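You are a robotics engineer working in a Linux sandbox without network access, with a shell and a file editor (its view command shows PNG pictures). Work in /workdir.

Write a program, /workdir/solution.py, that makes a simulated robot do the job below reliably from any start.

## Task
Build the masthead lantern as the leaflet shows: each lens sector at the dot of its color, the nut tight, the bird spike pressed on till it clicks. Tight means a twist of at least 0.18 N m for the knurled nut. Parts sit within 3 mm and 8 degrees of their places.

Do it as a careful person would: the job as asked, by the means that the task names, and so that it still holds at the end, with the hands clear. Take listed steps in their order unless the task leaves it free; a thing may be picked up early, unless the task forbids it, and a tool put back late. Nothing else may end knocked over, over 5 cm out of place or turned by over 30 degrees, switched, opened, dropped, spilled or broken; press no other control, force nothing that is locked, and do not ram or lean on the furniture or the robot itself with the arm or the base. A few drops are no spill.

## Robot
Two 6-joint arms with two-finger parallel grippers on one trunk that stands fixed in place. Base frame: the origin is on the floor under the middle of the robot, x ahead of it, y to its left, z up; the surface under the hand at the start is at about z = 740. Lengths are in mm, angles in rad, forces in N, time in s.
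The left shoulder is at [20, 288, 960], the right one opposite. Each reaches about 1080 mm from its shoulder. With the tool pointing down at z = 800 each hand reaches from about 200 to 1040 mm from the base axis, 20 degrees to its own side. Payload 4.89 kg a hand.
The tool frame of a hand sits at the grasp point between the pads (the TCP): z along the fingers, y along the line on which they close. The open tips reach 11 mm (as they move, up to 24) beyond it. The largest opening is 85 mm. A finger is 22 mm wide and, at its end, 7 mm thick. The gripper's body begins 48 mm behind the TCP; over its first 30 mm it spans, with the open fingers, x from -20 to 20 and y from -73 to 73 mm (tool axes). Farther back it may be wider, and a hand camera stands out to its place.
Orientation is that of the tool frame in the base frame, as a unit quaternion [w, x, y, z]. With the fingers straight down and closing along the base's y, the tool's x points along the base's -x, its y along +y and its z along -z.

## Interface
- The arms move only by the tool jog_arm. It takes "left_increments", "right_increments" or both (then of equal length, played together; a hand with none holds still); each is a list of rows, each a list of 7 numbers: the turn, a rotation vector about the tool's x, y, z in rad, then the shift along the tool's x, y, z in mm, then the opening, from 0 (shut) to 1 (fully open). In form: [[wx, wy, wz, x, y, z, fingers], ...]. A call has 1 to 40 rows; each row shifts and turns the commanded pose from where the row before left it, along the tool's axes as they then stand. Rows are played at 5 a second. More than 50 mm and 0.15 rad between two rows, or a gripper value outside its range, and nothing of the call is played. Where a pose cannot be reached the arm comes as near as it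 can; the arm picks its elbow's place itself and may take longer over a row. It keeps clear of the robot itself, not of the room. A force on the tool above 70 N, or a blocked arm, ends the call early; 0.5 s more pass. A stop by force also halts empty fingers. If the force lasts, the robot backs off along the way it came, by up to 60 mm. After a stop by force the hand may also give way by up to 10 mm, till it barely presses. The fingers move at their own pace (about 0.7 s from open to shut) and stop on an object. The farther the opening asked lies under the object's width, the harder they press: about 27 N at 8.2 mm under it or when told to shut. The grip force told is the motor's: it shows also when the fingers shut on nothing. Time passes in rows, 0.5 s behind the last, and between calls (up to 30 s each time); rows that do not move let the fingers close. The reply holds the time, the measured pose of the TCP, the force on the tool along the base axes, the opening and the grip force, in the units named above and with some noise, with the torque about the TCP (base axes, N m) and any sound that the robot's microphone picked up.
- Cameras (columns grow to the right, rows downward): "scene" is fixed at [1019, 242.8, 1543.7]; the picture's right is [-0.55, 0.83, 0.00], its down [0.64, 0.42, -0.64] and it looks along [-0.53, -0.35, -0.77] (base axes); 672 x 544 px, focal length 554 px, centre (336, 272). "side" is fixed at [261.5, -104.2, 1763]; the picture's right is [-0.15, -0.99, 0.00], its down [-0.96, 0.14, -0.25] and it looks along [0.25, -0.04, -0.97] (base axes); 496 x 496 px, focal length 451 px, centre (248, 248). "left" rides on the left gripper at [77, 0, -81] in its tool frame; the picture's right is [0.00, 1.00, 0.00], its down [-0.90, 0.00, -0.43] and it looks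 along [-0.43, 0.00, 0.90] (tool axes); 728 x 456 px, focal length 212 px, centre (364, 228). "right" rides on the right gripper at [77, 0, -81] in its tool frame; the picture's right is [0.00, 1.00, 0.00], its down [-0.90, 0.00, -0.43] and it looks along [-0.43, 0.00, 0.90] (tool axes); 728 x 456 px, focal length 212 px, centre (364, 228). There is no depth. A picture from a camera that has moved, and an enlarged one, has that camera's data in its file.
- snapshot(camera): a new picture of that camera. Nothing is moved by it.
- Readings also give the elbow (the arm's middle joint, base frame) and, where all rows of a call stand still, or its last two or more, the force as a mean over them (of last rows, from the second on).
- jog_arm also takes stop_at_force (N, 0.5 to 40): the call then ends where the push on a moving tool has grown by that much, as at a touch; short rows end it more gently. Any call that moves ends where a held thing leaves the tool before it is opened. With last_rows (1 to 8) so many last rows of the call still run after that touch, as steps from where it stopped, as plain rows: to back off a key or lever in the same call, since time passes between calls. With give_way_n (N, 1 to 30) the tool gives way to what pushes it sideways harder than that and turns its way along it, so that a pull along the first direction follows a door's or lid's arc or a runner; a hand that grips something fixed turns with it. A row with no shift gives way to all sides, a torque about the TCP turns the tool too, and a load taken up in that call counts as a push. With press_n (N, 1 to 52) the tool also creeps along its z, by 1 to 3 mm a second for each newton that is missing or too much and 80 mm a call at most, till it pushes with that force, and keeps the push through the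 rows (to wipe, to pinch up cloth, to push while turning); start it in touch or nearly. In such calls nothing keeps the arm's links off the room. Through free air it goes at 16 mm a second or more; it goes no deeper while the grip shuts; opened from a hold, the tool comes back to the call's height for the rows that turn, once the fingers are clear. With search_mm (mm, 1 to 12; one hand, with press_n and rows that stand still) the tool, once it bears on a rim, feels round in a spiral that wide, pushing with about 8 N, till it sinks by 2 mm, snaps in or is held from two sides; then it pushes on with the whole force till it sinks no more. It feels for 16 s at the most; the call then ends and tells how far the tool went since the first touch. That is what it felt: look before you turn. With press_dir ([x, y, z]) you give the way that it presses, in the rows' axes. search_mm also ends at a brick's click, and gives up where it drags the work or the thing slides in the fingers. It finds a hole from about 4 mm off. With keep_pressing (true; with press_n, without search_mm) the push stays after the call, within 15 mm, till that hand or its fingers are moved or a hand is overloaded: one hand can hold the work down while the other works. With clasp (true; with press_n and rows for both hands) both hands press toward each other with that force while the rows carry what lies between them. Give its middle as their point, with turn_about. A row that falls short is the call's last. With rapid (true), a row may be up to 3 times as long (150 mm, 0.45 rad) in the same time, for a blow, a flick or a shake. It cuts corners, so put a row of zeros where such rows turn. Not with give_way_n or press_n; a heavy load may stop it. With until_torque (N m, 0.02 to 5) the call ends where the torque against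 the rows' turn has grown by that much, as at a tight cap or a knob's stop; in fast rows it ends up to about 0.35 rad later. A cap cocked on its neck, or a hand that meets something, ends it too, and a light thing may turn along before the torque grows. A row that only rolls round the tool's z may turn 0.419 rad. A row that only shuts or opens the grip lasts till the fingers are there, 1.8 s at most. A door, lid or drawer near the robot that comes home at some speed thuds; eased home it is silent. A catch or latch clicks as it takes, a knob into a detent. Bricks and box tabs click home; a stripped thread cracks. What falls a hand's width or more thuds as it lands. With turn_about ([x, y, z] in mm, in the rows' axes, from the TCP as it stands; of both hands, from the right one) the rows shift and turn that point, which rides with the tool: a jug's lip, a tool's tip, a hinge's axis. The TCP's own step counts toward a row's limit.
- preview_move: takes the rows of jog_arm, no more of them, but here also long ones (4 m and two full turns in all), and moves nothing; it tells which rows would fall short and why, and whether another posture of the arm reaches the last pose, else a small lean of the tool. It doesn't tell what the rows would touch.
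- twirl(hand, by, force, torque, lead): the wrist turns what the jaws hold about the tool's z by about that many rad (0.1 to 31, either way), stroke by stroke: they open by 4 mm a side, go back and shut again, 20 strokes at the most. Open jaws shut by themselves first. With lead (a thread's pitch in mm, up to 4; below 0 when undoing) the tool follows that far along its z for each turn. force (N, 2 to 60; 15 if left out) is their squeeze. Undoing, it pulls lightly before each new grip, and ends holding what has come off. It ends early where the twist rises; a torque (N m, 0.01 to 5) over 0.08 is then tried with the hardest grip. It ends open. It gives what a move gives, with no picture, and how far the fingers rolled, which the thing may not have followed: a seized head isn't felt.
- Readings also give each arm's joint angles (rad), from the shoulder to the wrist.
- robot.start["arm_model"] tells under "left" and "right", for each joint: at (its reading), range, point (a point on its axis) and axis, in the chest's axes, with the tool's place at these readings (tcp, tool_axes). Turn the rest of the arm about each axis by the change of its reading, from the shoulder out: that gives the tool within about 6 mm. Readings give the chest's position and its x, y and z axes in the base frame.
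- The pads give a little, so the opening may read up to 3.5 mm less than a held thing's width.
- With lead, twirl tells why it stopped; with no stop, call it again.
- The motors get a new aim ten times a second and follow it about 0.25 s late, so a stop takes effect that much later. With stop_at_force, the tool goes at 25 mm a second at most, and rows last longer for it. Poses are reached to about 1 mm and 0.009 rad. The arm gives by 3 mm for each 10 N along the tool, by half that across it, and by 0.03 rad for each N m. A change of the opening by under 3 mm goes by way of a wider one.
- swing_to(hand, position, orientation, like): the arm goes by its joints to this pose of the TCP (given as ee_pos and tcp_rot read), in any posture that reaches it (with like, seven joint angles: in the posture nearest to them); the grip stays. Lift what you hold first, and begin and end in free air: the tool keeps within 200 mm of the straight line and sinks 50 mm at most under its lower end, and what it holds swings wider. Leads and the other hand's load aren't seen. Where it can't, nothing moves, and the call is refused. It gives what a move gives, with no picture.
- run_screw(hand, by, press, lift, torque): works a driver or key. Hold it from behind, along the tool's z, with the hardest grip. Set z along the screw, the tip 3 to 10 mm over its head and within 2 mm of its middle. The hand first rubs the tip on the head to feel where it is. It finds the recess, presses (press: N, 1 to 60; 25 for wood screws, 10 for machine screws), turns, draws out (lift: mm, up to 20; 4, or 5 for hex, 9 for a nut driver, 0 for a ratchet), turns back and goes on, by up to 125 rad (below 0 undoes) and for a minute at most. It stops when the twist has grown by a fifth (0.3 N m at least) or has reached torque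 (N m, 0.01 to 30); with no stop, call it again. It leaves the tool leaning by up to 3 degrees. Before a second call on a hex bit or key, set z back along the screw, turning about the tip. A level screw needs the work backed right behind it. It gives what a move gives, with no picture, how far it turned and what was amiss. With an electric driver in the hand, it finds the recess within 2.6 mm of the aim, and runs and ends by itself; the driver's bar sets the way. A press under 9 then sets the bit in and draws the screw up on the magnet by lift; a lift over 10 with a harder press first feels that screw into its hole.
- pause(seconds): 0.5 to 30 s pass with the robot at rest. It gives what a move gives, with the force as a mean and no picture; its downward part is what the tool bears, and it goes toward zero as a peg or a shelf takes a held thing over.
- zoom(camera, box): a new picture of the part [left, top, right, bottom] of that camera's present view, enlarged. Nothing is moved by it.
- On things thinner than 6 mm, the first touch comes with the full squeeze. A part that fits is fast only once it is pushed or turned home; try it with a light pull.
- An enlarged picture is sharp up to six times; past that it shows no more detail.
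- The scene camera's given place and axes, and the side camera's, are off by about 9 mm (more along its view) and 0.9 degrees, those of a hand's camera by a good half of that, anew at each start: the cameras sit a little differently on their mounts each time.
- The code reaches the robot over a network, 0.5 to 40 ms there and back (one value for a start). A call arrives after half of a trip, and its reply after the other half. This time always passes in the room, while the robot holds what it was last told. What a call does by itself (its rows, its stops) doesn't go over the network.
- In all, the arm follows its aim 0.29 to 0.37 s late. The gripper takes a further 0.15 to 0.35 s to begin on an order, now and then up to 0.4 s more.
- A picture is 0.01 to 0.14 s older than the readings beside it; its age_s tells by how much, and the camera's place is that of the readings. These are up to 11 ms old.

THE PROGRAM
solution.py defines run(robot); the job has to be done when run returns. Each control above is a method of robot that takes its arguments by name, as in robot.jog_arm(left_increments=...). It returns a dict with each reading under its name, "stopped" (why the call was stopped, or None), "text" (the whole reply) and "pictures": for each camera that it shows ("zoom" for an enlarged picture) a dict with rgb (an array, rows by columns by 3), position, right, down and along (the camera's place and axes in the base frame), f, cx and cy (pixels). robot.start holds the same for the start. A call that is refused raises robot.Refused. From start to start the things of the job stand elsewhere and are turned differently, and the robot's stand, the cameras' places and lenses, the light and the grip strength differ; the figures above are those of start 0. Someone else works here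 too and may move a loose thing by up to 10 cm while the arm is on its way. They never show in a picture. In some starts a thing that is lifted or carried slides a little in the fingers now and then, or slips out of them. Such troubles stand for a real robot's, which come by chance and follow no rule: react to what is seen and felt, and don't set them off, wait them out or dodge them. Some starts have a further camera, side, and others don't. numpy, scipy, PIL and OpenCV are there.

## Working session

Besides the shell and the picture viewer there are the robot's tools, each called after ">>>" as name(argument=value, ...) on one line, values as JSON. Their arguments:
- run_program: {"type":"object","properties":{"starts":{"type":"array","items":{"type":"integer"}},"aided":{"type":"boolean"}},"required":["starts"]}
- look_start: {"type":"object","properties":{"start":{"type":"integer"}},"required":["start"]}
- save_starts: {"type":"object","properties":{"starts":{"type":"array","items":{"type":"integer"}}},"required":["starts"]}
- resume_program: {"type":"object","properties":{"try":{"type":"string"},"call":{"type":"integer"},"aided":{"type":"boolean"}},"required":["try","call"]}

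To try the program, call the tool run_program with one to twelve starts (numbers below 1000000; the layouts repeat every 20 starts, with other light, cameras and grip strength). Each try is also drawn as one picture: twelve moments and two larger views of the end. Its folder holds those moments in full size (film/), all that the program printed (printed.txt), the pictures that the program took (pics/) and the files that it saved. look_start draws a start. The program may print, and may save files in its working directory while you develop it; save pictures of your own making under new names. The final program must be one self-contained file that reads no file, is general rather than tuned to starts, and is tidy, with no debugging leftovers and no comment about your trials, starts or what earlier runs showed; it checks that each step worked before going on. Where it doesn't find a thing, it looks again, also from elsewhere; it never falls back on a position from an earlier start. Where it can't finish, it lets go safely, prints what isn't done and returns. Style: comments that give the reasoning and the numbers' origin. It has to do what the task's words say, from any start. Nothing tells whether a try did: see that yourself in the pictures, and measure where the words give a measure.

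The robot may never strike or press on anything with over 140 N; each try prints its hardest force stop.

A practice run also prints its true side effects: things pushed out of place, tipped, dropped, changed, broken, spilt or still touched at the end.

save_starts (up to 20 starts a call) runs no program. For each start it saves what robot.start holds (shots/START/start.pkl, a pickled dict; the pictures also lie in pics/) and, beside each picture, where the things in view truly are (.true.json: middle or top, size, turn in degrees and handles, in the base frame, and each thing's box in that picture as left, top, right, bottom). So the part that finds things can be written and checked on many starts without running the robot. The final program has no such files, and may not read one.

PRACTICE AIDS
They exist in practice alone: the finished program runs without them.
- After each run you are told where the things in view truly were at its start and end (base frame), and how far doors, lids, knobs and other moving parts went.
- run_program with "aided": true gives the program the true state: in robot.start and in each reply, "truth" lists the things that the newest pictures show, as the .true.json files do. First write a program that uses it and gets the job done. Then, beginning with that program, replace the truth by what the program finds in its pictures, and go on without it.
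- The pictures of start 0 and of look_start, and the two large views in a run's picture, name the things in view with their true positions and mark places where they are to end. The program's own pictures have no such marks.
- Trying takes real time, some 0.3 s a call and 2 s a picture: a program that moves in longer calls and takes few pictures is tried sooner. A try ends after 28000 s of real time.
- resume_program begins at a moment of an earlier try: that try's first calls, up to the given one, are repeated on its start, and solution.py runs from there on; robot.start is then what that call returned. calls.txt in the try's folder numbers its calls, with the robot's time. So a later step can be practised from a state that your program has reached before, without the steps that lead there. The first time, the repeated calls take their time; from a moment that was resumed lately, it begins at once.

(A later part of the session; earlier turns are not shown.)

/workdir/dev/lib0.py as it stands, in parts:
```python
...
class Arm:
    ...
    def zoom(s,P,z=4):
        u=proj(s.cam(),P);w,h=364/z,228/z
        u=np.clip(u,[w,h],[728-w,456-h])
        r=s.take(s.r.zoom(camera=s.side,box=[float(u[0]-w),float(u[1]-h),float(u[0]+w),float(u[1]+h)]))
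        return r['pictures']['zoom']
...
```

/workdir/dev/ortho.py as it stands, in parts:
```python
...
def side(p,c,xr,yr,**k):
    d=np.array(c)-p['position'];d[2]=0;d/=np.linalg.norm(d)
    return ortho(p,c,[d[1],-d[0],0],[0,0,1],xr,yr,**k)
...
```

```bash
cd /workdir; cat > dev/motion.py <<'E'
import numpy as np
from scipy.spatial.transform import Rotation

UP = np.array([0.0, 0.0, 1.0])
deg = np.radians

def spin(vector):
    return Rotation.from_rotvec(vector).as_matrix()

def rotvec(matrix):
    return Rotation.from_matrix(matrix).as_rotvec()

def heading(angle):
    return np.array([np.cos(angle), np.sin(angle), 0.0])

def wrap(angle):
    return (angle + np.pi) % (2 * np.pi) - np.pi

def tool_axes(yaw, lean=0.0):
    """Fingers down, camera behind the heading `yaw`; `lean` swings the fingertips forward."""
    return spin(UP * yaw) @ np.diag([-1.0, 1.0, -1.0]) @ spin([0.0, -lean, 0.0])

def yaw_and_lean(axes):
    yaw = np.arctan2(-axes[0, 1], axes[1, 1])
    return yaw, np.arctan2(axes[:, 2] @ heading(yaw), -axes[2, 2])

def fingertip(width):
    sine = width / 114.3 - 0.092
    return 24.3 - 57.15 * (1 - np.sqrt(1 - sine ** 2))

def gripper_hull(width):
    half = width / 2
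    boxes = [(-11, 11, half, half + 13, -15, fingertip(width)),
             (-14, 14, half, 35 + 0.37 * width, -40, -15),
             (-20, 20, 0, 60 + 0.15 * width, -80, -48),
             (-52, 37, 0, 37, -120, -80),
             (37, 100, 0, 25, -120, -80),
             (-37, 37, 0, 37, -240, -120)]
    points = np.vstack([
        np.stack(np.meshgrid(*(np.linspace(a, b, int((b - a) / 10) + 2)
                               for a, b in zip(box[::2], box[1::2]))), -1).reshape(-1, 3)
        for box in boxes])
    return np.vstack([points, points * [1, -1, 1]])

class Arm:
    def __init__(self, robot, side):
        self.robot, self.side = robot, side
        self.sign = 1 if side == "left" else -1
        start = robot.start
        self.pivot = np.add(start["chest position"],
                            np.array(start["arm_model"][side]["point"][0]) @ start["chest axes"])
        self.opening = 85.0
        self.read(start)
        self.resync()

    def read(self, reply):
        w, x, y, z = reply[self.side + "_tcp_rot"]
        self.axes = Rotation.from_quat([x, y, z, w]).as_matrix()
        self.pos = np.array(reply[self.side + "_ee_pos"], float)
        self.force = np.array(reply[self.side + "_force"], float)
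        self.torque = np.array(reply[self.side + "_torque"], float)
        self.width = reply[self.side + "_width"]
        self.reply = reply
        return reply

    def resync(self):
        self.aim_pos, self.aim_axes = self.pos.copy(), self.axes.copy()

    def azimuth(self, pos, axes):
        out = (pos - 242 * axes[:, 2] - self.pivot)[:2]
        return np.arctan2(out[1], out[0]) + self.sign * np.arcsin(min(1, 134 / np.linalg.norm(out)))

    def posture(self, pos, axes):
        """Stretch from shoulder to wrist, roll of the last joint and height of the wrist."""
        across = heading(self.azimuth(pos, axes) + np.pi / 2)
        link = np.cross(axes[:, 2], across)
        link /= np.linalg.norm(link)
        wrist = pos - 242 * axes[:, 2] - 100 * link
        offset = wrist - self.pivot
        stretch = np.linalg.norm(offset - across * (offset @ across))
        return stretch, np.arctan2(axes[:, 1] @ link, -axes[:, 0] @ link), wrist[2]

    def reaches(self, pos, axes):
        stretch, roll, _ = self.posture(pos, axes)
        return 170 < stretch < 805 and abs(roll) < 2.95

    def row_to(self, pos, axes):
        row = [*rotvec(self.aim_axes.T @ axes), *(self.aim_axes.T @ (pos - self.aim_pos)), self.opening / 85]
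        self.aim_pos, self.aim_axes = np.array(pos, float), axes
        return [float(v) for v in row]

    def rows_to(self, pos, axes=None, step=40.0):
        axes = self.aim_axes if axes is None else axes
        begin, ends = self.aim_pos, []
        for p, a in ((begin, self.aim_axes), (pos, axes)):
            yaw, lean = yaw_and_lean(a)
            middle = self.azimuth(p, a)
            ends.append(np.array([middle + wrap(yaw - middle), lean]))
        count = int(max(np.linalg.norm(pos - begin) / step, np.linalg.norm(ends[1] - ends[0]) / 0.13)) + 1
        rows = [self.row_to(begin + (pos - begin) * f, tool_axes(*(ends[0] + (ends[1] - ends[0]) * f)))
                for f in np.arange(1, count) / count]
        return rows + [self.row_to(pos, axes)]

    def rest(self, count):
        return [[0.0] * 6 + [float(self.opening / 85)]] * count

    def play(self, rows, **options):
        """True if all rows were played and the hand is where it was sent."""
        for first in range(0, len(rows), 40):
            reply = self.read(self.robot.jog_arm(**{self.side + "_increments": rows[first:first + 40]}, **options))
            if (reply["stopped"] or np.linalg.norm(self.pos - self.aim_pos) > 6
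                    or np.linalg.norm(rotvec(self.axes.T @ self.aim_axes)) > 0.05):
                self.resync()
                return False
        return True

    def move(self, pos, axes=None, step=40.0, **options):
        return self.play(self.rows_to(pos, axes, step) + self.rest(1), **options)

    def travel(self, pos, axes, height):
        rows = []
        if self.aim_pos[2] < height - 1:
            rows += self.rows_to(np.array([*self.aim_pos[:2], height]))
        rows += self.rows_to(np.array([*pos[:2], max(height, pos[2])]), axes)
        if pos[2] < height:
            rows += self.rows_to(pos, axes)
        return self.play(rows + self.rest(1))

    def settle(self, pos, axes, tolerance=0.3):
        self.move(pos, axes)
        for _ in range(3):
            if np.linalg.norm(pos - self.pos) < tolerance:
                break
            self.move(self.aim_pos + pos - self.pos, axes @ self.axes.T @ self.aim_axes)

    def grip(self, opening):
        self.opening = float(np.clip(opening, 0, 85))
        self.play(self.rest(3))
        return self.width
E
cat > dev/proxy.py <<'E'
import pickle, numpy as np, traceback, time
class Proxy:
    """logs every call (dev only)"""
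    def __init__(s,robot):
        s.r=robot;s.start=robot.start;s.Refused=robot.Refused;s.log=[];s.tag='';s.truth=robot.start.get('truth');s.n=0;s.t=0
    def __getattr__(s,name):
        def f(**k):
            r=getattr(s.r,name)(**k)
            e={a:b for a,b in r.items() if a not in('pictures','text')}
            e['msg']=' | '.join(l for l in r['text'].split('\n') if not l.startswith(('left_','right_','chest','t:')))
            e['call']=name;e['args']={a:(b if not a.endswith('increments') else len(b)) for a,b in k.items()};e['tag']=s.tag
            s.t=r.get('t',s.t)
            if r.get('pictures'):
                import cv2
                for c,p in r['pictures'].items():
                    s.n+=1;fn=f'i{s.n:03d}.png';cv2.imwrite(fn,p['rgb'][...,::-1],[cv2.IMWRITE_PNG_COMPRESSION,1])
                    e['pic']={a:b for a,b in p.items() if a!='rgb'};e['pic']['file']=fn
            if 'truth' in r: s.truth=r['truth']
            s.log.append(e);return r
        return f
    def note(s,*a,**k):
        s.log.append(dict(call='note',tag=s.tag,t=s.t,msg=' '.join(str(x) for x in a),**k))
    def dump(s): pickle.dump(s.log,open('log.pkl','wb'))
E
cat > solution.py <<'E'
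import sys; sys.path.insert(0,'/workdir/dev')
from motion import *
from proxy import *
np.set_printoptions(precision=2,suppress=True)
TZ=740.
DISC=dict(driver=(30,22,10),core=(20,22,10),deck=(58,19,4),anchor=(52,33,16),hood=(58,14,3.5),nut=(26,11,2),spike=(18,52,3))
SECT=dict(red=(56.25,6,41,15.2),green=(-56.25,6,41,15.2),white=(180,8,47,10.9))
def cam(A):
    return A.pos+A.axes@[77.2,0,-81.4],A.axes@np.array([[0,1,0],[-.903,0,-.4297],[-.4297,0,.903]]).T
def run(robot):
    R=Proxy(robot)
    try: job(R)
    except Exception: traceback.print_exc()
    R.dump()
def job(R):
    arms=[Arm(R,'left'),Arm(R,'right')]
    known={}
    def upd():
        for t in R.truth or []:
            n=t['name']
            if n=='lamp core':
                c=np.array(t['centre']);ks=[k for k in('lamp core1','lamp core2') if k in known]
                k=min(ks,key=lambda k:np.linalg.norm(c-known[k]['centre'])) if ks else None
                if k is None or (len(ks)<2 and np.linalg.norm(c-known[k]['centre'])>5): k='lamp core%d'%(len(ks)+1)
                n=k
            known[n]=t
    def get(name): return known[[k for k in known if name in k and not(name=='base' and 0)][0]]
    def sh(name):
        t=get(name);return f"{name} {t['centre']} y{t['yaw']} t{t['tilt']} z{t['foot_top_z']}"
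    def look(A,P,z,tag):
        R.tag=tag;c,M=cam(A);d=M.T@(P-c);u=np.array([364,228])+212*d[:2]/d[2];h=np.array([364,228])/z
        u=np.clip(u,h,[728,456]-h)
        R.zoom(camera=A.side,box=[float(v) for v in(*(u-h),*(u+h))]);R.log[-1].update(pos=A.pos,axes=A.axes,width=A.width,side=A.side);upd()
    upd()
    def park(A):
        p=np.array([400,A.sign*580,1040.])
        if np.linalg.norm(A.pos-p)>10 and not A.travel(p,tool_axes(0),TZ+240): print('park failed',A.reply['stopped'])
    def other(A): return arms[A is arms[0]]
    park(arms[1]);park(arms[0])
    for A in arms:
        park(other(A))
        ys=(450,150) if A.sign>0 else (-450,-150)
        for j,y in enumerate(ys):
            for x in (280,510,740)[::1-2*j]:
                A.travel(np.array([x+20,y,TZ+370]),tool_axes(0),TZ+300);look(A,np.array([x,y,TZ]),3,'survey')
    def base():
        t=get('base');return np.array([*t['centre'][:2],TZ]),deg(t['yaw']-90)
    done=set()
    def room(p,ax,w,skip):
        H=p+gripper_hull(w)@ax.T;obs=[]
        for k,t in known.items():
            c=t['centre']
            if k=='leaflet':
                n=heading(deg(t['yaw']+90));e=np.cross(UP,n)
                for s in np.arange(-210,211,20):
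                    for d in (0,40,80,120): obs.append((*(c+n*(d-96+20)+e*s)[:2],20,TZ+(d+40)*1.7))
            elif 'base' in k: obs+=[(*c[:2],46,TZ+6),(*c[:2],30,TZ+111),(*c[:2],13,TZ+134)]
            elif skip not in k and k not in done: obs.append((*c[:2],max(t['size'][:2])/2,t['foot_top_z'][1]))
        o=np.array(obs);d=np.linalg.norm(H[:,None,:2]-o[:,:2],axis=2)-o[:,2]
        return np.maximum(d,H[:,2:]-o[:,3]).min()
    cal=set();cur=[arms[1]]
    def choose(c):
        b,_=base();cost=lambda A:max(np.linalg.norm((q-A.pivot)[:2]) for q in(c,b))
        A=cur[0] if cost(cur[0])<830 else min(arms,key=cost)
        cur[0]=A;park(other(A))
        if A.side not in cal:
            cal.add(A.side);az=A.azimuth(b,tool_axes(0))
            for yaw,lean,h in((0,0,180),(100,-25,180),(100,20,190),(-100,20,190),(-100,-25,180),(0,0,300)):
                ax=tool_axes(az+deg(yaw),deg(lean));p=b-ax[:,2]*h
                if A.reaches(p,ax):
                    A.travel(p,ax,TZ+160);look(A,b+UP*6,3.5,'cal')
        return A
    def lost(A,w,name):
        if A.width>w-5: return False
        R.snapshot(camera='scene');upd();look(A,np.array([*A.pos[:2],TZ]),1.5,'lost '+name);print('LOST',R.t,A.pos,A.width,sh(name));return True
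    def part(name,seat=None):
        key=[k for k in known if name in k][0]
        for attempt in range(3):
            t=get(name);c=np.array([*t['centre'][:2],TZ])
            if t['tilt']>10 or t['foot_top_z'][0]<735: print('FALLEN',sh(name));return
            A=choose(c);b,bow=base()
            A.travel(c+UP*185,tool_axes(0),TZ+185);look(A,c+UP*15,2,'find '+name)
            t2=get(name)
            if t2['centre']!=t['centre']: print('MOVED1',R.t,t['centre'],t['yaw'],sh(name));continue
            if name in SECT:
                dot,half,w,rc=SECT[name];a=deg(t['yaw']);a2=bow+deg(dot);g=c+heading(a)*(half-25.6+rc)+UP*38;opts=[]
                for k,(dy,l) in enumerate(((np.pi,15),(0,-15))):
                    ax=tool_axes(a+dy,deg(l));ax2=tool_axes(a2+dy,deg(l));p=g-ax[:,2]*fingertip(w);p2=b+heading(a2)*(rc+.5)+UP*54-ax2[:,2]*fingertip(w)
                    opts.append((min(room(p,ax,w+16,name),20)-2*k-100*(not(A.reaches(p,ax) and A.reaches(p2,ax2) and A.reaches(p2+UP*130,ax2))),p,ax,p2,ax2))
                sc,p,ax,p2,ax2=max(opts,key=lambda o:o[0]);H=44;below=p[2]-TZ
                if sc<10: print('tight',name,[round(o[0]) for o in opts])
            else:
                w,H,tz=DISC[name.rstrip('12')];below=tz+fingertip(w);p=c+UP*below
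                sc,yaw=max((min(room(p,tool_axes(y),w+18,name),15)-abs(y)*2,y) for y in deg(np.arange(-90,91,15)))
                if sc<8: print('tight',name,sc)
                ax=ax2=tool_axes(yaw);p2=b+UP*(seat+below)
            A.opening=w+18
            A.travel(p+UP*60,ax,TZ+185);look(A,c+UP*H/2,4,'near '+name)
            t2=get(name)
            if t2['centre']!=t['centre']: print('MOVED2',R.t,t['centre'],t['yaw'],sh(name));continue
            A.settle(p+UP*(H+3-(below-fingertip(w))),ax)
            if not A.move(A.aim_pos-UP*(H+3-(below-fingertip(w))),stop_at_force=8): print('bump',name,A.force)
            A.grip(0);w0=A.width
            mid=lambda:A.pos-UP*(below-H/2)
            look(A,mid(),3.5,'gripped '+name);t0=get(name);rel0=A.axes.T@(t0['centre']-A.pos)
            if A.width<w-5: print('MISSED',sh(name));A.grip(w+18);A.move(A.aim_pos+UP*100);continue
            R.tag='carry '+name
            ok=A.travel(np.array([*p2[:2],TZ+146+below]),ax2,TZ+146+below)
            if not ok: print('carry stop',name,R.t,A.pos,R.log[-1]['msg'][:150])
            if lost(A,w,name): continue
            look(A,mid(),3.5,'held '+name);t1=get(name);rel=A.axes.T@(t1['centre']-A.pos)
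            d=rel-rel0
            if np.linalg.norm(d)>1.4 or t1['tilt']>1: print('SLID',name,R.t,d,t1['tilt'],w0,A.width)
            else: d*=0
            look(A,b+UP*6,3.5,'base '+name);b2,bow2=base()
            if np.linalg.norm(b2-b)>0 or abs(wrap(bow2-bow))>.001: print('base moved',b2-b,np.degrees(wrap(bow2-bow)))
            p2=p2+b2-b-A.axes@d
            R.tag='place '+name
            if name in SECT:
                A.settle(p2+UP*50,ax2)
                A.move(A.aim_pos-UP*50,stop_at_force=5);R.note('bottom',A.pos[2]-p2[2]+16)
                if lost(A,w,name): continue
                A.grip(A.width+8);A.move(A.aim_pos-ax2[:,2]*25)
            else:
                A.settle(p2+UP*(138-seat),ax2)
                for f in (5,8):
                    ok=A.move(np.array([*A.aim_pos[:2],max(TZ+90,p2[2]-(3 if name=='spike' else 1))]),stop_at_force=f)
                    R.note('bottom',A.pos[2]-p2[2]+seat,A.force)
                    if ok or A.pos[2]-p2[2]<(8 if name=='nut' else 1.5):break
                if lost(A,w,name): continue
                A.grip(w+10)
            A.opening=min(85,w+30) if name not in SECT else A.opening
            A.move(np.array([*A.aim_pos[:2],TZ+(215 if name=='spike' else 175)]));A.grip(85)
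            look(A,b+UP*((seat or 16)+H/2),3.5,'seated '+name);t=get(name)
            e=t['foot_top_z'][0]-TZ-(seat or 16)
            if abs(e)>1 and not(name=='nut' and e<8) or t['tilt']>1: print('UNSEATED',sh(name),sh('base'))
            done.add(key);return
    part('driver',10);part('core1',32)
    for n in SECT: part(n)
    part('deck',55);part('core2',74);part('anchor',69);part('hood',97);part('nut',111)
    b,bow=base()
    T=min(arms,key=lambda A:np.linalg.norm((b-A.pivot)[:2]));Hd=other(T)
    if T is not cur[0]: park(Hd);cur[0]=T
    R.tag='hold'
    z=get('nut')['foot_top_z'][0]
    T.opening=40;ax=tool_axes(T.azimuth(b,tool_axes(0)))
    pn=np.array([*b[:2],z+3.5+fingertip(26)])
    T.travel(pn+UP*40,ax,TZ+185);T.settle(pn+UP*15,ax);T.move(T.aim_pos-UP*15,stop_at_force=5)
    az=Hd.azimuth(b,tool_axes(0));opts=[]
    for turn in np.arange(-40,41,10):
        ax=tool_axes(az+deg(turn),deg(45));p=b-heading(az+deg(turn))*20+UP*6-ax@[11,0,fingertip(66)]
        keep=known.pop('lantern base');r=room(p,ax,66,'base');known['lantern base']=keep
        opts.append((min(r,25)-abs(turn)/20-100*(not Hd.reaches(p,ax)),turn,p,ax))
    sc,turn,p,ax=max(opts,key=lambda o:o[0]);Hd.opening=66
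    back=p+UP*6-ax[:,2]*110
    r1=Hd.travel(back,ax,TZ+200);r2=Hd.move(p+UP*6,ax);m=R.log[-1]['msg'][:100]
    Hd.move(Hd.aim_pos-UP*10,stop_at_force=4)
    print('hold',round(sc),turn,r1,r2,m if not r2 else '',Hd.pos-p)
    Hd.play(Hd.rest(6),press_n=20,press_dir=[float(v) for v in -ax.T@UP],keep_pressing=True);Hd.resync();print(Hd.pos-p,Hd.force)
    R.tag='twirl'
    for i in range(4):
        T.read(R.twirl(hand=T.side,by=22,lead=1.0,torque=0.26));T.resync();m=R.log[-1]['msg']
        look(T,b+UP*115,3,'twirled');print(R.t,m[:260],get('nut')['foot_top_z'],get('base')['yaw'])
        if 'tight' in m or T.reply['stopped']: break
    T.grip(45);T.move(T.aim_pos+UP*50);Hd.read(T.reply);Hd.resync();Hd.move(Hd.aim_pos+UP*10);Hd.move(back)
    part('spike',125)
    park(cur[0]);print('end',R.t)
E
python -c "import solution"
```

```text
(no output)
```

>>> run_program(starts=[1,2], aided=true)

```text
start 1: the program ran to its end; ended at 474 s after 324 calls; force stops 0; side effects: none; picture: runs/016_start1/film.png
truly, at the start (base frame, mm): lantern base middle [554.0, 111.0, 807.0], turned -66.0 degrees; red lens sector middle [466.0, 214.0, 762.0], turned 172.0 degrees; green lens sector middle [394.0, -62.0, 762.0], turned 71.0 degrees; white lens sector middle [515.0, -84.0, 762.0], turned 61.0 degrees; driver module middle [422.0, 21.0, 751.0], turned 57.0 degrees; lamp core middle [525.0, -7.0, 751.0], turned -78.0 degrees; lamp core middle [363.0, -273.0, 751.0], turned -32.0 degrees; middle deck middle [454.0, 302.0, 749.0], turned 57.0 degrees; anchor light lens middle [552.0, -173.0, 756.0], turned 105.0 degrees; lantern hood middle [642.0, 333.0, 747.0], turned 97.0 degrees; knurled nut middle [680.0, -35.0, 746.0], turned -27.0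 degrees; bird spike middle [679.0, 41.0, 766.0], turned -65.0 degrees; leaflet middle [849.0, 76.0, 873.0], turned -99.0 degrees
truly, at the end (base frame, mm): lantern base middle [554.0, 111.0, 807.0], turned -67.0 degrees; red lens sector middle [551.0, 92.0, 778.0], turned -102.0 degrees; green lens sector middle [537.0, 122.0, 778.0], turned 148.0 degrees; white lens sector middle [568.0, 122.0, 783.0], turned 60.0 degrees; driver module middle [554.0, 111.0, 761.0], turned 67.0 degrees; lamp core middle [554.0, 111.0, 783.0], turned -68.0 degrees; lamp core middle [628.0, 265.0, 751.0], turned 23.0 degrees; middle deck middle [554.0, 111.0, 812.0], turned 42.0 degrees; anchor light lens middle [554.0, 111.0, 833.0], turned 88.0 degrees; lantern hood middle [554.0, 111.0, 852.0], turned 80.0 degrees; knurled nut middle [554.0, 111.0, 864.0], turned -3.0 degrees; bird spike middle [554.0, 110.0, 896.0], turned -65.0 degrees
UNSEATED white [568.0, 122.0, 783.0] y60.0 t5 z[759.0, 807.0] base [554.0, 111.0, 807.0] y-66.0 t0 z[740.0, 874.0]
UNSEATED deck [554.0, 111.0, 812.0] y57.0 t3 z[801.0, 824.0] base [554.0, 111.0, 807.0] y-66.0 t0 z[740.0, 874.0]
SLID core2 242.1 [ 190.1 -383.3  145.3] 0 19.0 18.7
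UNSEATED core2 [363.0, -273.0, 751.0] y-32.0 t0 z[740.0, 762.0] base [554.0, 111.0, 807.0] y-66.0 t0 z[740.0, 874.0]
UNSEATED anchor [554.0, 110.0, 833.0] y104.0 t3 z[815.0, 851.0] base [554.0, 111.0, 807.0] y-66.0 t0 z[740.0, 874.0]
UNSEATED hood [554.0, 111.0, 852.0] y97.0 t2 z[843.0, 860.0] base [554.0, 111.0, 807.0] y-66.0 t0 z[740.0, 874.0]
UNSEATED nut [554.0, 111.0, 864.0] y-25.0 t2 z[858.0, 870.0] base [554.0, 111.0, 807.0] y-66.0 t0 z[740.0, 874.0]
hold 25 0 True True  [4.07 0.44 0.02]
[ 4.07  0.64 -0.48] [-2.3 -2.8 21. ]
434.0 fingers rolled: 12.043 | strokes: 5 | stopped: the grip shut on nothing [858.0, 870.0] -67.0
UNSEATED spike [554.0, 110.0, 896.0] y-65.0 t3 z[869.0, 922.0] base [554.0, 111.0, 807.0] y-67.0 t0 z[740.0, 874.0]
end 474.3

start 2: the program ran to its end; ended at 585 s after 334 calls; force stops 0; side effects: none; picture: runs/016_start2/film.png
truly, at the start (base frame, mm): lantern base middle [455.0, -189.0, 807.0], turned 160.0 degrees; red lens sector middle [247.0, -98.0, 762.0], turned 171.0 degrees; green lens sector middle [352.0, -190.0, 762.0], turned -2.0 degrees; white lens sector middle [343.0, -285.0, 762.0], turned -3.0 degrees; driver module middle [289.0, -149.0, 751.0], turned 2.0 degrees; lamp core middle [340.0, 191.0, 751.0], turned -22.0 degrees; lamp core middle [468.0, -276.0, 751.0], turned 99.0 degrees; middle deck middle [375.0, 90.0, 749.0], turned -135.0 degrees; anchor light lens middle [272.0, -285.0, 756.0], turned -126.0 degrees; lantern hood middle [599.0, 79.0, 747.0], turned 122.0 degrees; knurled nut middle [564.0, -255.0, 746.0], turned -127.0 degrees; bird spike middle [622.0, -319.0, 766.0], turned 9.0 degrees; leaflet middle [760.0, -37.0, 873.0], turned -91.0 degrees
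truly, at the end (base frame, mm): lantern base middle [520.0, -201.0, 807.0], turned 162.0 degrees; red lens sector middle [504.0, -180.0, 778.0], turned 130.0 degrees; green lens sector middle [539.0, -196.0, 778.0], turned 15.0 degrees; white lens sector middle [514.0, -218.0, 778.0], turned -108.0 degrees; driver module middle [520.0, -201.0, 761.0], turned -3.0 degrees; lamp core middle [699.0, -597.0, 751.0], turned -34.0 degrees; lamp core middle [341.0, 198.0, 751.0], turned 87.0 degrees; middle deck middle [520.0, -201.0, 804.0], turned -134.0 degrees; anchor light lens middle [272.0, -285.0, 756.0], turned -126.0 degrees; lantern hood middle [521.0, -202.0, 821.0], turned 124.0 degrees; knurled nut middle [520.0, -201.0, 856.0], turned -127.0 degrees; bird spike middle [520.0, -201.0, 891.0], turned 9.0 degrees
SLID core1 100.9 [177.67 394.97 148.  ] 0 18.1 18.1
UNSEATED core1 [340.0, 192.0, 751.0] y-23.0 t0 z[740.0, 762.0] base [521.0, -201.0, 807.0] y162.0 t0 z[740.0, 874.0]
UNSEATED red [506.0, -182.0, 779.0] y130.0 t13 z[755.0, 802.0] base [521.0, -201.0, 807.0] y162.0 t0 z[740.0, 874.0]
tight core2 7.366679921872636
SLID core2 247.8 [ 254.04 -353.17  147.11] 0 19.9 19.9
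UNSEATED core2 [699.0, -597.0, 751.0] y-34.0 t0 z[740.0, 762.0] base [521.0, -201.0, 807.0] y162.0 t0 z[740.0, 874.0]
bump anchor [ 0.1 -0.4  0.7]
MISSED anchor [272.0, -285.0, 756.0] y-126.0 t0 z[740.0, 773.0]
bump anchor [ 1.2  0.6 -0.2]
MISSED anchor [272.0, -285.0, 756.0] y-126.0 t0 z[740.0, 773.0]
bump anchor [ 0.4 -1.3 -0.1]
MISSED anchor [272.0, -285.0, 756.0] y-126.0 t0 z[740.0, 773.0]
UNSEATED hood [521.0, -202.0, 821.0] y124.0 t0 z[814.0, 828.0] base [521.0, -201.0, 807.0] y162.0 t0 z[740.0, 874.0]
tight nut -5.750451219497205
hold 25 0 True True  [-0.53  1.88  0.12]
[-0.53  1.58 -0.68] [-2.3  1.2 19.2]
438.5 fingers rolled: 18.326 | strokes: 7 [854.0, 865.0] 162.0
501.0 fingers rolled: 15.708 | strokes: 6 [851.0, 862.0] 162.0
546.0 fingers rolled: 3.91 | strokes: 5 | stopped: the twist at the wrist rose to the torque asked for [851.0, 862.0] 162.0
end 584.9
```

```bash
cd /workdir; cat > dev/lg.py <<'E'
import pickle,sys,numpy as np
def load(run): return pickle.load(open(f'/workdir/runs/{run}/log.pkl','rb'))
if __name__=='__main__':
    L=load(sys.argv[1]);t0,t1=float(sys.argv[2]),float(sys.argv[3]);name=sys.argv[4] if len(sys.argv)>4 else None;t=0
    for i,e in enumerate(L):
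        t=e.get('t',t)
        if not t0<=t<=t1: continue
        a=e.get('args',{});side='left' if any('left' in str(x) for x in list(a)+list(a.values())) else 'right'
        s=f"{t:.1f} {e['tag'][:14]} {e['call'][:4]} "+(e['pic']['file'] if 'pic' in e else '')
        if side+'_ee_pos' in e: s+=f"{side[0]} {e[side+'_ee_pos']} F{e[side+'_force']} w{e[side+'_width']}"
        s+=' '+(e['msg'][:170] if e['call']!='zoom' else '')
        if name and 'truth' in e: s+=' '+' '.join(f"{x['centre']} y{x['yaw']} t{x['tilt']}" for x in e['truth'] if name in x['name'])
        print(s.replace(', ',','))
E
python - <<'E'
import sys; sys.path.insert(0,'dev')
from lg import *
for run in ('016_start1','016_start2'):
    L=load(run);t=0;last=None
    for e in L:
        t=e.get('t',t)
        b=[x for x in e.get('truth',[]) if 'base' in x['name']]
        if b and (b[0]['centre'],b[0]['yaw'])!=last: last=(b[0]['centre'],b[0]['yaw']);print(run,t,e['tag'],e['call'],last)
        if e['call']=='note' or e.get('stopped'): print('   ',t,e['tag'],e['msg'][:130],e.get('right_ee_pos'))
E
```

```text
016_start1 2.9  jog_arm ([554.0, 111.0, 807.0], -66.0)
016_start1 79.2 place driver jog_arm ([554.0, 112.0, 807.0], -66.0)
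    79.2 place driver bottom 55.83648440063439 [ 0.1 -2.6  0.2] None
016_start1 80.8 place driver jog_arm ([554.0, 111.0, 807.0], -66.0)
    108.0 place core1 bottom 55.997089282812 [-0.1 -0.6 -0.1] None
    134.1 place red right joints allow a turn about the tool's z of: [3.84, -2.094] | stopped in row 3 (right hand): the force on the tool changed by  [549.9, 90.0, 820.4]
    134.1 place red bottom 20.92754394642941 None
    163.9 place green right joints allow a turn about the tool's z of: [1.745, -4.363] | stopped in row 3 (right hand): the force on the tool changed by [535.8, 122.7, 820.5]
    163.9 place green bottom 21.027543946429432 None
    191.3 place white right joints allow a turn about the tool's z of: [2.793, -3.142] | stopped in row 1 (right hand): the force on the tool changed by [568.7, 117.5, 859.0]
    191.3 place white bottom 60.41577251763465 None
    220.1 place deck bottom 66.96509412185117 [-1.1  1.3 -1.3] None
    247.5 place core2 bottom 63.197089282812044 [0.6 0.5 0.5] None
    276.7 place anchor right joints allow a turn about the tool's z of: [2.269, -3.665] | stopped in row 2 (right hand): the force on the tool changed by [553.6, 111.3, 854.5]
    276.7 place anchor bottom 78.09698469419777 [-0.6  0.   1. ] None
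    277.8 place anchor right joints allow a turn about the tool's z of: [2.269, -3.665] | stopped in row 2 (right hand): the force on the tool changed by [553.6, 111.2, 854.5]
    277.8 place anchor bottom 78.09698469419777 [0.3 0.2 1.2] None
    330.1 place hood left joints allow a turn about the tool's z of: [3.316, -2.618] | stopped in row 2 (left hand): the force on the tool changed by a [402.6, -580.2, 1037.6]
    330.1 place hood bottom 104.96509412185117 [0.2 0.7 1. ] None
    331.2 place hood left joints allow a turn about the tool's z of: [3.316, -2.618] | stopped in row 2 (left hand): the force on the tool changed by a [402.7, -580.2, 1037.6]
    331.2 place hood bottom 104.1650941218511 [-0.3  0.5  0.3] None
    354.3 place nut left joints allow a turn about the tool's z of: [3.316, -2.618] | stopped in row 2 (left hand): the force on the tool changed by a [402.6, -580.2, 1037.6]
    354.3 place nut bottom 119.2268524438989 [-0.6  0.3 -0.3] None
    355.3 place nut left joints allow a turn about the tool's z of: [3.316, -2.618] | stopped in row 2 (left hand): the force on the tool changed by a [402.6, -580.2, 1037.6]
    355.3 place nut bottom 118.52685244389886 [ 0.8 -0.2  0.9] None
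    375.4 hold right joints allow a turn about the tool's z of: [2.967, -2.967] | stopped in row 2 (right hand): the force on the tool changed by [538.5, 97.0, 765.9]
016_start1 434.0 twirl twirl ([554.0, 111.0, 807.0], -67.0)
    434.0 twirl fingers rolled: 12.043 | strokes: 5 | stopped: the grip shut on nothing [538.9, 97.4, 765.3]
    438.1 twirled right joints allow a turn about the tool's z of: [2.967, -2.967] | stopped in row 2 (right hand): the held thing left the tool; th [538.7, 97.5, 765.8]
    464.9 place spike left joints allow a turn about the tool's z of: [3.316, -2.618] | stopped in row 2 (left hand): the force on the tool changed by a [400.0, -580.3, 1038.6]
    464.9 place spike bottom 129.1226518312485 [-0.7  0.4  0.8] None
    465.9 place spike left joints allow a turn about the tool's z of: [3.316, -2.618] | stopped in row 2 (left hand): the force on the tool changed by a [400.0, -580.3, 1038.6]
    465.9 place spike bottom 129.0226518312486 [ 0.1 -0.6  1.7] None
016_start2 1.7  jog_arm ([455.0, -189.0, 807.0], 160.0)
016_start2 37.0 survey jog_arm ([498.0, -197.0, 807.0], 162.0)
016_start2 40.7 cal jog_arm ([521.0, -201.0, 807.0], 162.0)
    78.5 place driver bottom 56.83648440063439 [-0.2 -0.5 -0.8] None
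    112.4 place core1 bottom 31.998394668452647 [0.1 0.6 0.7] None
    141.2 place red right joints allow a turn about the tool's z of: [1.745, -4.189] | stopped in row 3 (right hand): the force on the tool changed by [508.4, -184.8, 820.8]
    141.2 place red bottom 21.327543946429387 None
    168.8 place green right joints allow a turn about the tool's z of: [3.142, -2.967] | stopped in row 3 (right hand): the force on the tool changed by [541.3, -195.6, 820.5]
    168.8 place green bottom 21.027543946429432 None
    197.8 place white right joints allow a turn about the tool's z of: [1.047, -4.887] | stopped in row 3 (right hand): the force on the tool changed by [515.9, -218.4, 819.2]
    197.8 place white bottom 20.615772517634696 None
016_start2 228.8 place deck jog_arm ([520.0, -201.0, 807.0], 162.0)
    228.8 place deck bottom 67.6650941218511 [2.6 1.5 0.4] None
016_start2 230.4 place deck jog_arm ([521.0, -201.0, 807.0], 162.0)
    257.7 place core2 bottom 71.19576483946173 [-0.9  0.6 -0.2] None
    326.3 place hood right joints allow a turn about the tool's z of: [2.793, -3.142] | stopped in row 1 (right hand): the force on the tool changed by [521.0, -201.1, 894.2]
    326.3 place hood bottom 131.5650941218512 [-0.7  0.5 -0.7] None
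    328.5 place hood bottom 96.56509412185119 [-0.1  0.5 -0.2] None
    351.8 place nut right joints allow a turn about the tool's z of: [2.618, -3.491] | stopped in row 2 (right hand): the force on the tool changed by [521.0, -201.3, 881.9]
    351.8 place nut bottom 116.12685244389888 [0.9 0.4 0.2] None
    372.0 hold left joints allow a turn about the tool's z of: [2.967, -2.967] | stopped in row 2 (left hand): the force on the tool changed by a [521.9, -200.5, 883.6]
    546.0 twirled fingers rolled: 3.91 | strokes: 5 | stopped: the twist at the wrist rose to the torque asked for [520.5, -200.9, 879.0]
    549.6 twirled left joints allow a turn about the tool's z of: [2.967, -2.967] | stopped in row 2 (left hand): the held thing left the tool; the  [520.2, -201.0, 929.0]
016_start2 577.1 place spike jog_arm ([520.0, -201.0, 807.0], 162.0)
    577.1 place spike right joints allow a turn about the tool's z of: [2.793, -3.142] | heard: snap | stopped in row 2 (right hand): the force on the t [520.6, -201.3, 891.2]
    577.1 place spike bottom 124.0226518312486 [ 0.7 -0.1  0.1] None
```

```bash
cd /workdir; python dev/lg.py 016_start1 172 197 white | cut -c1-260; python dev/lg.py 016_start2 141 148 red| cut -c1-260;  python dev/lg.py 016_start2 268 282 anchor| cut -c1-330; python - <<'E'
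import sys; sys.path.insert(0,'dev')
from lg import *
L=load('016_start2')
print([e['msg'] for e in L if 270<e.get('t',0)<280][-4])
E
```

```text
175.1 find white jog_ r [515.8,-85.2,859.9] F[0.2,0.6,0.3] w65.0 right joints allow a turn about the tool's z of: [3.491,-2.443] [515.0,-84.0,762.0] y61.0 t0
175.1 near white zoom i044.png  [515.0,-84.0,762.0] y61.0 t0
176.4 near white jog_ r [514.6,-85.7,808.4] F[0.8,-0.1,0.0] w65.0 right joints allow a turn about the tool's z of: [3.491,-2.443] [515.0,-84.0,762.0] y61.0 t0
177.4 near white jog_ r [514.2,-84.8,808.4] F[0.5,0.4,0.2] w65.0 right joints allow a turn about the tool's z of: [3.491,-2.443] [515.0,-84.0,762.0] y61.0 t0
178.4 near white jog_ r [514.3,-84.8,807.7] F[-0.2,-0.3,-0.7] w65.0 right joints allow a turn about the tool's z of: [3.491,-2.443] [515.0,-84.0,762.0] y61.0 t0
179.5 near white jog_ r [514.4,-84.7,808.7] F[-0.1,0.0,-0.4] w65.0 right joints allow a turn about the tool's z of: [3.491,-2.443] [515.0,-84.0,762.0] y61.0 t0
180.7 near white jog_ r [513.6,-85.8,799.6] F[0.4,-0.1,-0.3] w65.0 right joints allow a turn about the tool's z of: [3.491,-2.443] [515.0,-84.0,762.0] y61.0 t0
182.6 near white jog_ r [513.7,-85.8,799.7] F[0.1,-0.7,2.2] w46.8 right joints allow a turn about the tool's z of: [3.491,-2.443] [515.0,-84.0,762.0] y61.0 t0
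182.6 gripped white zoom i045.png  [515.0,-84.0,762.0] y61.0 t0
185.4 carry white jog_ r [569.7,118.6,944.5] F[0.1,-0.5,0.8] w45.7 right joints allow a turn about the tool's z of: [2.793,-3.142] [571.0,120.0,906.0] y35.0 t1
185.4 held white zoom i046.png  [571.0,120.0,906.0] y35.0 t1
185.4 base white zoom i047.png  [571.0,120.0,906.0] y35.0 t1
187.0 place white jog_ r [570.4,119.0,864.6] F[-0.7,0.5,-0.3] w45.7 right joints allow a turn about the tool's z of: [2.793,-3.142] [572.0,121.0,827.0] y34.0 t1
188.1 place white jog_ r [568.8,117.5,864.9] F[-0.2,-0.2,0.1] w45.7 right joints allow a turn about the tool's z of: [2.793,-3.142] [570.0,119.0,827.0] y35.0 t1
189.1 place white jog_ r [569.8,117.7,865.0] F[0.7,-0.3,-1.3] w45.7 right joints allow a turn about the tool's z of: [2.793,-3.142] [571.0,119.0,827.0] y34.0 t1
190.2 place white jog_ r [569.0,117.6,864.0] F[0.9,0.1,-0.1] w45.7 right joints allow a turn about the tool's z of: [2.793,-3.142] [570.0,119.0,826.0] y35.0 t1
191.3 place white jog_ r [568.7,117.5,859.0] F[0.3,-0.4,0.1] w45.7 right joints allow a turn about the tool's z of: [2.793,-3.142] | stopped in row 1 (right hand): the force on the tool changed by as much as was asked; the commanded pos [570.0,119.0,821.0] y35
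191.3 place white note  bottom 60.41577251763465
192.9 place white jog_ r [568.7,117.5,859.0] F[-1.0,0.1,-1.0] w53.6 right joints allow a turn about the tool's z of: [2.793,-3.142] [568.0,122.0,783.0] y60.0 t5
194.0 place white jog_ r [574.4,119.6,883.0] F[-0.7,-0.1,-0.6] w53.6 right joints allow a turn about the tool's z of: [2.793,-3.142] [568.0,122.0,783.0] y60.0 t5
195.0 place white jog_ r [574.7,118.8,914.0] F[-0.2,0.0,-0.2] w53.6 right joints allow a turn about the tool's z of: [2.793,-3.142] [568.0,122.0,783.0] y60.0 t5
196.8 place white jog_ r [574.6,118.8,914.1] F[0.4,-0.6,-0.3] w85.1 right joints allow a turn about the tool's z of: [2.793,-3.142] [568.0,122.0,783.0] y60.0 t5
196.8 seated white zoom i048.png  [568.0,122.0,783.0] y60.0 t5
141.2 place red jog_ r [508.4,-184.8,820.8] F[0.1,0.1,-0.6] w41.3 right joints allow a turn about the tool's z of: [1.745,-4.189] | stopped in row 3 (right hand): the force on the tool changed by as much as was asked; the commanded pos [509.0,-185.0,783.0] y12
141.2 place red note  bottom 21.327543946429387
143.0 place red jog_ r [508.4,-184.8,820.8] F[0.6,-0.5,-0.4] w49.6 right joints allow a turn about the tool's z of: [1.745,-4.189] [506.0,-182.0,779.0] y130.0 t13
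144.0 place red jog_ r [504.0,-179.7,844.9] F[0.3,0.5,-0.2] w49.6 right joints allow a turn about the tool's z of: [1.745,-4.189] [506.0,-182.0,779.0] y130.0 t13
145.2 place red jog_ r [503.4,-178.3,912.9] F[0.7,0.6,0.4] w50.0 right joints allow a turn about the tool's z of: [1.745,-4.189] [506.0,-182.0,779.0] y130.0 t13
147.0 place red jog_ r [503.5,-178.3,912.9] F[0.3,-0.1,-0.7] w85.1 right joints allow a turn about the tool's z of: [1.745,-4.189] [506.0,-182.0,779.0] y130.0 t13
147.0 seated red zoom i036.png  [506.0,-182.0,779.0] y130.0 t13
268.4 find anchor jog_ r [271.8,-285.2,835.3] F[-0.1,0.3,0.5] w70.5 right joints allow a turn about the tool's z of: [2.967,-2.967] [272.0,-285.0,756.0] y-126.0 t0
268.4 near anchor zoom i062.png  [272.0,-285.0,756.0] y-126.0 t0
269.2 near anchor jog_ r [272.3,-286.1,822.2] F[-0.5,-0.3,0.2] w70.5 right hand out of reach,approached as far as the arm can: row 1 (row 1: the arm would meet the robot's body; short by 7.0 mm and 0.0 rad) | right joints allow a turn abo [272.0,-285.0,756.0] y-126.0 t0
270.0 near anchor jog_ r [272.4,-286.0,821.4] F[0.2,0.0,-0.1] w70.5 right hand out of reach,approached as far as the arm can: row 1 (row 1: the arm would meet the robot's body; short by 25.0 mm and 0.0 rad) | right joints allow a turn ab [272.0,-285.0,756.0] y-126.0 t0
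270.8 near anchor jog_ r [272.3,-286.0,821.4] F[0.0,-0.4,0.3] w70.5 right hand out of reach,approached as far as the arm can: row 1 (row 1: the arm would meet the robot's body; short by 25.0 mm and 0.0 rad) | right joints allow a turn ab [272.0,-285.0,756.0] y-126.0 t0
271.6 near anchor jog_ r [272.3,-286.0,821.4] F[-0.2,0.8,-0.2] w70.5 right hand out of reach,approached as far as the arm can: row 1 (row 1: the arm would meet the robot's body; short by 26.0 mm and 0.0 rad) | right joints allow a turn ab [272.0,-285.0,756.0] y-126.0 t0
272.4 near anchor jog_ r [272.3,-286.1,821.4] F[0.1,-0.4,0.7] w70.5 right hand out of reach,approached as far as the arm can: row 1 (row 1: the arm would meet the robot's body; short by 20.0 mm and 0.0 rad) | right joints allow a turn ab [272.0,-285.0,756.0] y-126.0 t0
274.4 near anchor jog_ r [272.3,-286.0,821.4] F[-0.2,-0.6,0.9] w0.0 right joints allow a turn about the tool's z of: [2.967,-2.967] [272.0,-285.0,756.0] y-126.0 t0
274.4 gripped anchor zoom i063.png  [272.0,-285.0,756.0] y-126.0 t0
276.5 gripped anchor jog_ r [272.3,-286.1,821.4] F[-1.1,-0.2,0.4] w70.7 right joints allow a turn about the tool's z of: [2.967,-2.967] [272.0,-285.0,756.0] y-126.0 t0
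277.9 gripped anchor jog_ r [272.3,-286.3,923.6] F[-0.4,0.8,0.2] w70.7 right joints allow a turn about the tool's z of: [2.967,-2.967] [272.0,-285.0,756.0] y-126.0 t0
279.1 gripped anchor jog_ r [272.4,-284.7,925.7] F[0.5,-0.5,-0.5] w70.7 right joints allow a turn about the tool's z of: [2.967,-2.967] [272.0,-285.0,756.0] y-126.0 t0
279.1 find anchor zoom i064.png  [272.0,-285.0,756.0] y-126.0 t0
281.1 find anchor jog_ r [271.3,-283.4,837.8] F[0.5,0.3,-0.3] w70.7 right joints allow a turn about the tool's z of: [2.967,-2.967] [272.0,-285.0,756.0] y-126.0 t0
281.1 near anchor zoom i065.png  [272.0,-285.0,756.0] y-126.0 t0
right joints allow a turn about the tool's z of: [2.967, -2.967]
```

```bash
cd /workdir; cp solution.py dev/aided1.py; cat > solution.py <<'E'
import sys; sys.path.insert(0,'/workdir/dev')
from motion import *
import pickle
def run(robot):
    A=Arm(robot,'right');L=Arm(robot,'left');out=[]
    L.travel(np.array([400,580,1040.]),tool_axes(0),1000)
    p=np.array([560,-100,960.]);ax=tool_axes(.7,.26)
    def go(d,tag,hold=1,n=1):
        A.play(A.rows_to(p+d,ax,step=40/n)+A.rest(hold));out.append((tag,np.array(d,float),A.pos-A.aim_pos,rotvec(A.axes@ax.T),A.reply['right_joint angles']))
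    go([0,0,0],'first')
    for i in range(3): go([0,0,0],'stay')
    for k in range(3):
        for s in (0.3,.6,.9,1.2,1.5,1.2,.9,.6,.3,0): go(np.eye(3)[k]*s,'small%d'%k)
    for k in range(3):
        for s in (5,0,-5,0): go(np.eye(3)[k]*s,'mid%d'%k)
    for i in range(4):
        go([2,-2,8],'up');go([0,0,0],'down')
    for z in (-5,-10,-30,-60): go([0,0,z],'sink')
    pickle.dump(out,open('o.pkl','wb'))
E
```

```text
(no output)
```

>>> run_program(starts=[1], aided=true)

```text
start 1: the program ran to its end; ended at 64 s after 59 calls; force stops 0; side effects: none; picture: runs/017_start1/film.png
truly, at the start (base frame, mm): lantern base middle [554.0, 111.0, 807.0], turned -66.0 degrees; red lens sector middle [466.0, 214.0, 762.0], turned 172.0 degrees; green lens sector middle [394.0, -62.0, 762.0], turned 71.0 degrees; white lens sector middle [515.0, -84.0, 762.0], turned 61.0 degrees; driver module middle [422.0, 21.0, 751.0], turned 57.0 degrees; lamp core middle [525.0, -7.0, 751.0], turned -78.0 degrees; lamp core middle [363.0, -273.0, 751.0], turned -32.0 degrees; middle deck middle [454.0, 302.0, 749.0], turned 57.0 degrees; anchor light lens middle [552.0, -173.0, 756.0], turned 105.0 degrees; lantern hood middle [642.0, 333.0, 747.0], turned 97.0 degrees; knurled nut middle [680.0, -35.0, 746.0], turned -27.0 degrees; bird spike middle [679.0, 41.0, 766.0], turned -65.0 degrees; leaflet middle [849.0, 76.0, 873.0], turned -99.0 degrees
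truly, at the end (base frame, mm): lantern base middle [554.0, 111.0, 807.0], turned -66.0 degrees; red lens sector middle [466.0, 214.0, 762.0], turned 172.0 degrees; green lens sector middle [394.0, -62.0, 762.0], turned 71.0 degrees; white lens sector middle [515.0, -84.0, 762.0], turned 61.0 degrees; driver module middle [422.0, 21.0, 751.0], turned 57.0 degrees; lamp core middle [525.0, -7.0, 751.0], turned -78.0 degrees; lamp core middle [363.0, -273.0, 751.0], turned -32.0 degrees; middle deck middle [454.0, 302.0, 749.0], turned 57.0 degrees; anchor light lens middle [552.0, -173.0, 756.0], turned 105.0 degrees; lantern hood middle [642.0, 333.0, 747.0], turned 97.0 degrees; knurled nut middle [680.0, -35.0, 746.0], turned -27.0 degrees; bird spike middle [679.0, 41.0, 766.0], turned -65.0 degrees; leaflet middle [849.0, 76.0, 873.0], turned -99.0 degrees
```

```bash
cd /workdir; python - <<'E'
import pickle,numpy as np,glob
np.set_printoptions(precision=1,suppress=True)
for t,d,e,r,q in pickle.load(open(sorted(glob.glob('runs/*/o.pkl'))[-1],'rb')): print(t,*d,'|',*e.round(1),'|',*(r*1000).round().astype(int))
E
```

```text
first 0.0 0.0 0.0 | 0.6 -0.2 -0.7 | 0 0 -4
stay 0.0 0.0 0.0 | 0.7 -0.3 -0.7 | 0 0 -4
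stay 0.0 0.0 0.0 | 0.6 -0.3 -0.8 | 0 0 -4
stay 0.0 0.0 0.0 | 0.6 -0.3 -0.8 | 0 0 -4
small0 0.3 0.0 0.0 | 0.4 -0.3 -0.8 | 0 0 -4
small0 0.6 0.0 0.0 | 0.1 -0.3 -0.8 | 0 0 -4
small0 0.9 0.0 0.0 | -0.2 -0.3 -0.8 | 0 0 -4
small0 1.2 0.0 0.0 | 0.3 -0.1 -0.9 | 0 0 -4
small0 1.5 0.0 0.0 | 1.1 0.4 0.1 | 0 0 -4
small0 1.2 0.0 0.0 | 1.4 0.4 0.2 | 0 0 -4
small0 0.9 0.0 0.0 | 0.7 0.2 -0.7 | 0 0 -4
small0 0.6 0.0 0.0 | 0.3 -0.6 -0.8 | 0 0 -4
small0 0.3 0.0 0.0 | 0.6 -0.6 -0.9 | 0 0 -4
small0 0.0 0.0 0.0 | 0.8 -0.4 0.2 | 0 0 -4
small1 0.0 0.3 0.0 | 0.3 0.6 0.5 | 0 0 -4
small1 0.0 0.6 0.0 | 0.3 0.3 0.5 | 0 0 -4
small1 0.0 0.9 0.0 | 0.0 0.5 0.3 | 0 0 -4
small1 0.0 1.2 0.0 | 1.1 0.6 0.4 | 0 0 -4
small1 0.0 1.5 0.0 | 1.1 0.3 0.4 | 0 0 -4
small1 0.0 1.2 0.0 | 1.5 -0.3 0.3 | 0 0 -4
small1 0.0 0.9 0.0 | 1.5 0.0 0.3 | 0 0 -4
small1 0.0 0.6 0.0 | 0.6 -0.2 0.2 | 0 0 -4
small1 0.0 0.3 0.0 | 0.6 0.1 0.2 | 0 0 -4
small1 0.0 0.0 0.0 | 0.6 0.4 0.2 | 0 0 -4
small2 0.0 0.0 0.3 | -0.1 -0.8 0.1 | 0 0 -4
small2 0.0 0.0 0.6 | 1.0 -0.3 0.1 | 0 0 -4
small2 0.0 0.0 0.9 | 1.0 -0.3 -0.2 | 0 0 -4
small2 0.0 0.0 1.2 | 1.0 -0.4 0.3 | 0 0 -4
small2 0.0 0.0 1.5 | 1.0 -0.4 0.0 | 0 0 -4
small2 0.0 0.0 1.2 | -0.5 -0.1 0.3 | 0 0 -4
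small2 0.0 0.0 0.9 | -0.3 0.2 -0.5 | 0 0 -4
small2 0.0 0.0 0.6 | 0.9 -0.5 -0.1 | 0 0 -4
small2 0.0 0.0 0.3 | 0.9 -0.6 0.2 | 0 0 -4
small2 0.0 0.0 0.0 | -0.3 -0.1 -0.5 | 0 0 -4
mid0 5.0 0.0 0.0 | 0.2 -0.1 -0.4 | -1 1 -4
mid0 0.0 0.0 0.0 | -0.1 -0.2 -0.1 | 0 0 -4
mid0 -5.0 -0.0 -0.0 | -0.6 -0.3 -0.5 | 0 0 -4
mid0 0.0 0.0 0.0 | -0.1 -0.1 0.0 | 0 0 -4
mid1 0.0 5.0 0.0 | -0.2 -0.1 -0.1 | 0 0 -4
mid1 0.0 0.0 0.0 | -0.3 0.1 0.0 | 0 0 -4
mid1 -0.0 -5.0 -0.0 | 0.6 -0.4 -0.3 | 0 0 -4
mid1 0.0 0.0 0.0 | 0.1 -0.6 0.9 | 0 0 -4
mid2 0.0 0.0 5.0 | -0.1 -0.5 0.7 | 0 0 -4
mid2 0.0 0.0 0.0 | 0.1 -0.5 0.7 | 0 0 -4
mid2 -0.0 -0.0 -5.0 | -0.4 0.3 0.3 | 0 0 -4
mid2 0.0 0.0 0.0 | -0.2 0.3 0.4 | 0 0 -4
up 2.0 -2.0 8.0 | -0.2 -0.3 -0.2 | 0 0 -4
down 0.0 0.0 0.0 | -0.5 0.0 -0.4 | 0 0 -4
up 2.0 -2.0 8.0 | -0.1 -0.7 -0.1 | 0 0 -4
down 0.0 0.0 0.0 | -0.1 -0.2 0.1 | 0 0 -4
up 2.0 -2.0 8.0 | 0.3 -0.4 -0.5 | 0 0 -4
down 0.0 0.0 0.0 | -0.1 0.2 -0.1 | 0 0 -4
up 2.0 -2.0 8.0 | -0.3 -0.4 -0.6 | 0 0 -4
down 0.0 0.0 0.0 | -0.3 0.0 0.5 | 0 0 -4
sink 0.0 0.0 -5.0 | -0.3 0.1 0.3 | 0 0 -4
sink 0.0 0.0 -10.0 | -0.1 0.0 0.3 | 0 0 -4
sink 0.0 0.0 -30.0 | 0.8 0.4 0.7 | 0 0 -4
sink 0.0 0.0 -60.0 | 0.4 0.3 -1.0 | 0 0 -4
```

```bash
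cd /workdir; python - <<'E'
s=open('dev/motion.py').read()
a=s.index("    def settle(");b=s.index("    def grip(")
s=s[:a]+'''    def settle(self, pos, axes, tolerance=0.5):
        arrived = self.move(pos, axes)
        for _ in range(3):
            error = (pos - self.pos) * [1, 1, 0]
            if not arrived or np.linalg.norm(error) < tolerance:
                break
            aim = self.aim_pos + 0.3 * error
            self.play(self.rows_to(aim + 5 * UP) + self.rest(1) + self.rows_to(aim) + self.rest(1))
        return arrived

'''+s[b:]
open('dev/motion.py','w').write(s)
s=open('dev/aided1.py').read()
s=s.replace("""                n=k
""","""                if held[0] and 'core' in held[0] and np.linalg.norm(c-cur[0].pos)<50: k=held[0]
                n=k
""").replace("    known={}\n","    known={};held=[None]\n")
s=s.replace("cost=lambda A:max(np.linalg.norm((q-A.pivot)[:2]) for q in(c,b))","cost=lambda A:max(abs(np.linalg.norm((q-A.pivot)[:2])-585) for q in(c,b))").replace("cost(cur[0])<830","cost(cur[0])<255")
s=s.replace("A.grip(0);w0=A.width","A.grip(0);w0=A.width;held[0]=key").replace("            done.add(key);return","            done.add(key);held[0]=None;return")
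s=s.replace("heading(a2)*(rc+.5)","heading(a2)*(rc+.1)")
s=s.replace("""                A.settle(p2+UP*50,ax2)
                A.move(A.aim_pos-UP*50,stop_at_force=5)""","""                A.move(p2+UP*52+heading(a2)*3,ax2)
                if A.move(p2+UP*12+heading(a2)*3,stop_at_force=5):
                    A.settle(p2+UP*10,ax2);look(A,mid(),3.5,'over '+name);A.move(A.aim_pos-UP*10,stop_at_force=4)
                R.note('err',(A.pos-p2)@heading(a2),(A.pos-p2)@heading(a2+np.pi/2))
                pass""")
s=s.replace("T=min(arms,key=lambda A:np.linalg.norm((b-A.pivot)[:2]))","T=min(arms,key=lambda A:abs(np.linalg.norm((b-A.pivot)[:2])-450))")
s=s.replace("Hd.move(Hd.aim_pos+UP*10);Hd.move(back)","Hd.move(Hd.aim_pos+UP*10);Hd.move(Hd.aim_pos+UP*5);Hd.move(back)")
s=s.replace("T.grip(45);T.move(T.aim_pos+UP*50)","T.grip(45);T.move(T.aim_pos+UP*20);T.move(T.aim_pos+UP*30)")
s=s.replace("""        for attempt in range(3):
""","""        for attempt in range(4):
            held[0]=None
""")
s=s.replace("""            A=choose(c);b,bow=base()
""","""            A=choose(c);b,bow=base();A.opening=85
""")
s=s.replace("print(R.t,m[:260],","print(m[-50:],").replace("    print('hold',round(sc),turn,r1,r2,m if not r2 else '',Hd.pos-p)\n","    if not(r1 and r2) or sc<10: print('hold',round(sc),turn,r1,r2,m)\n").replace(";print(Hd.pos-p,Hd.force)","")
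open('solution.py','w').write(s);open('dev/aided1.py','w').write(s)
E
python -c "import solution"
```

```text
(no output)
```

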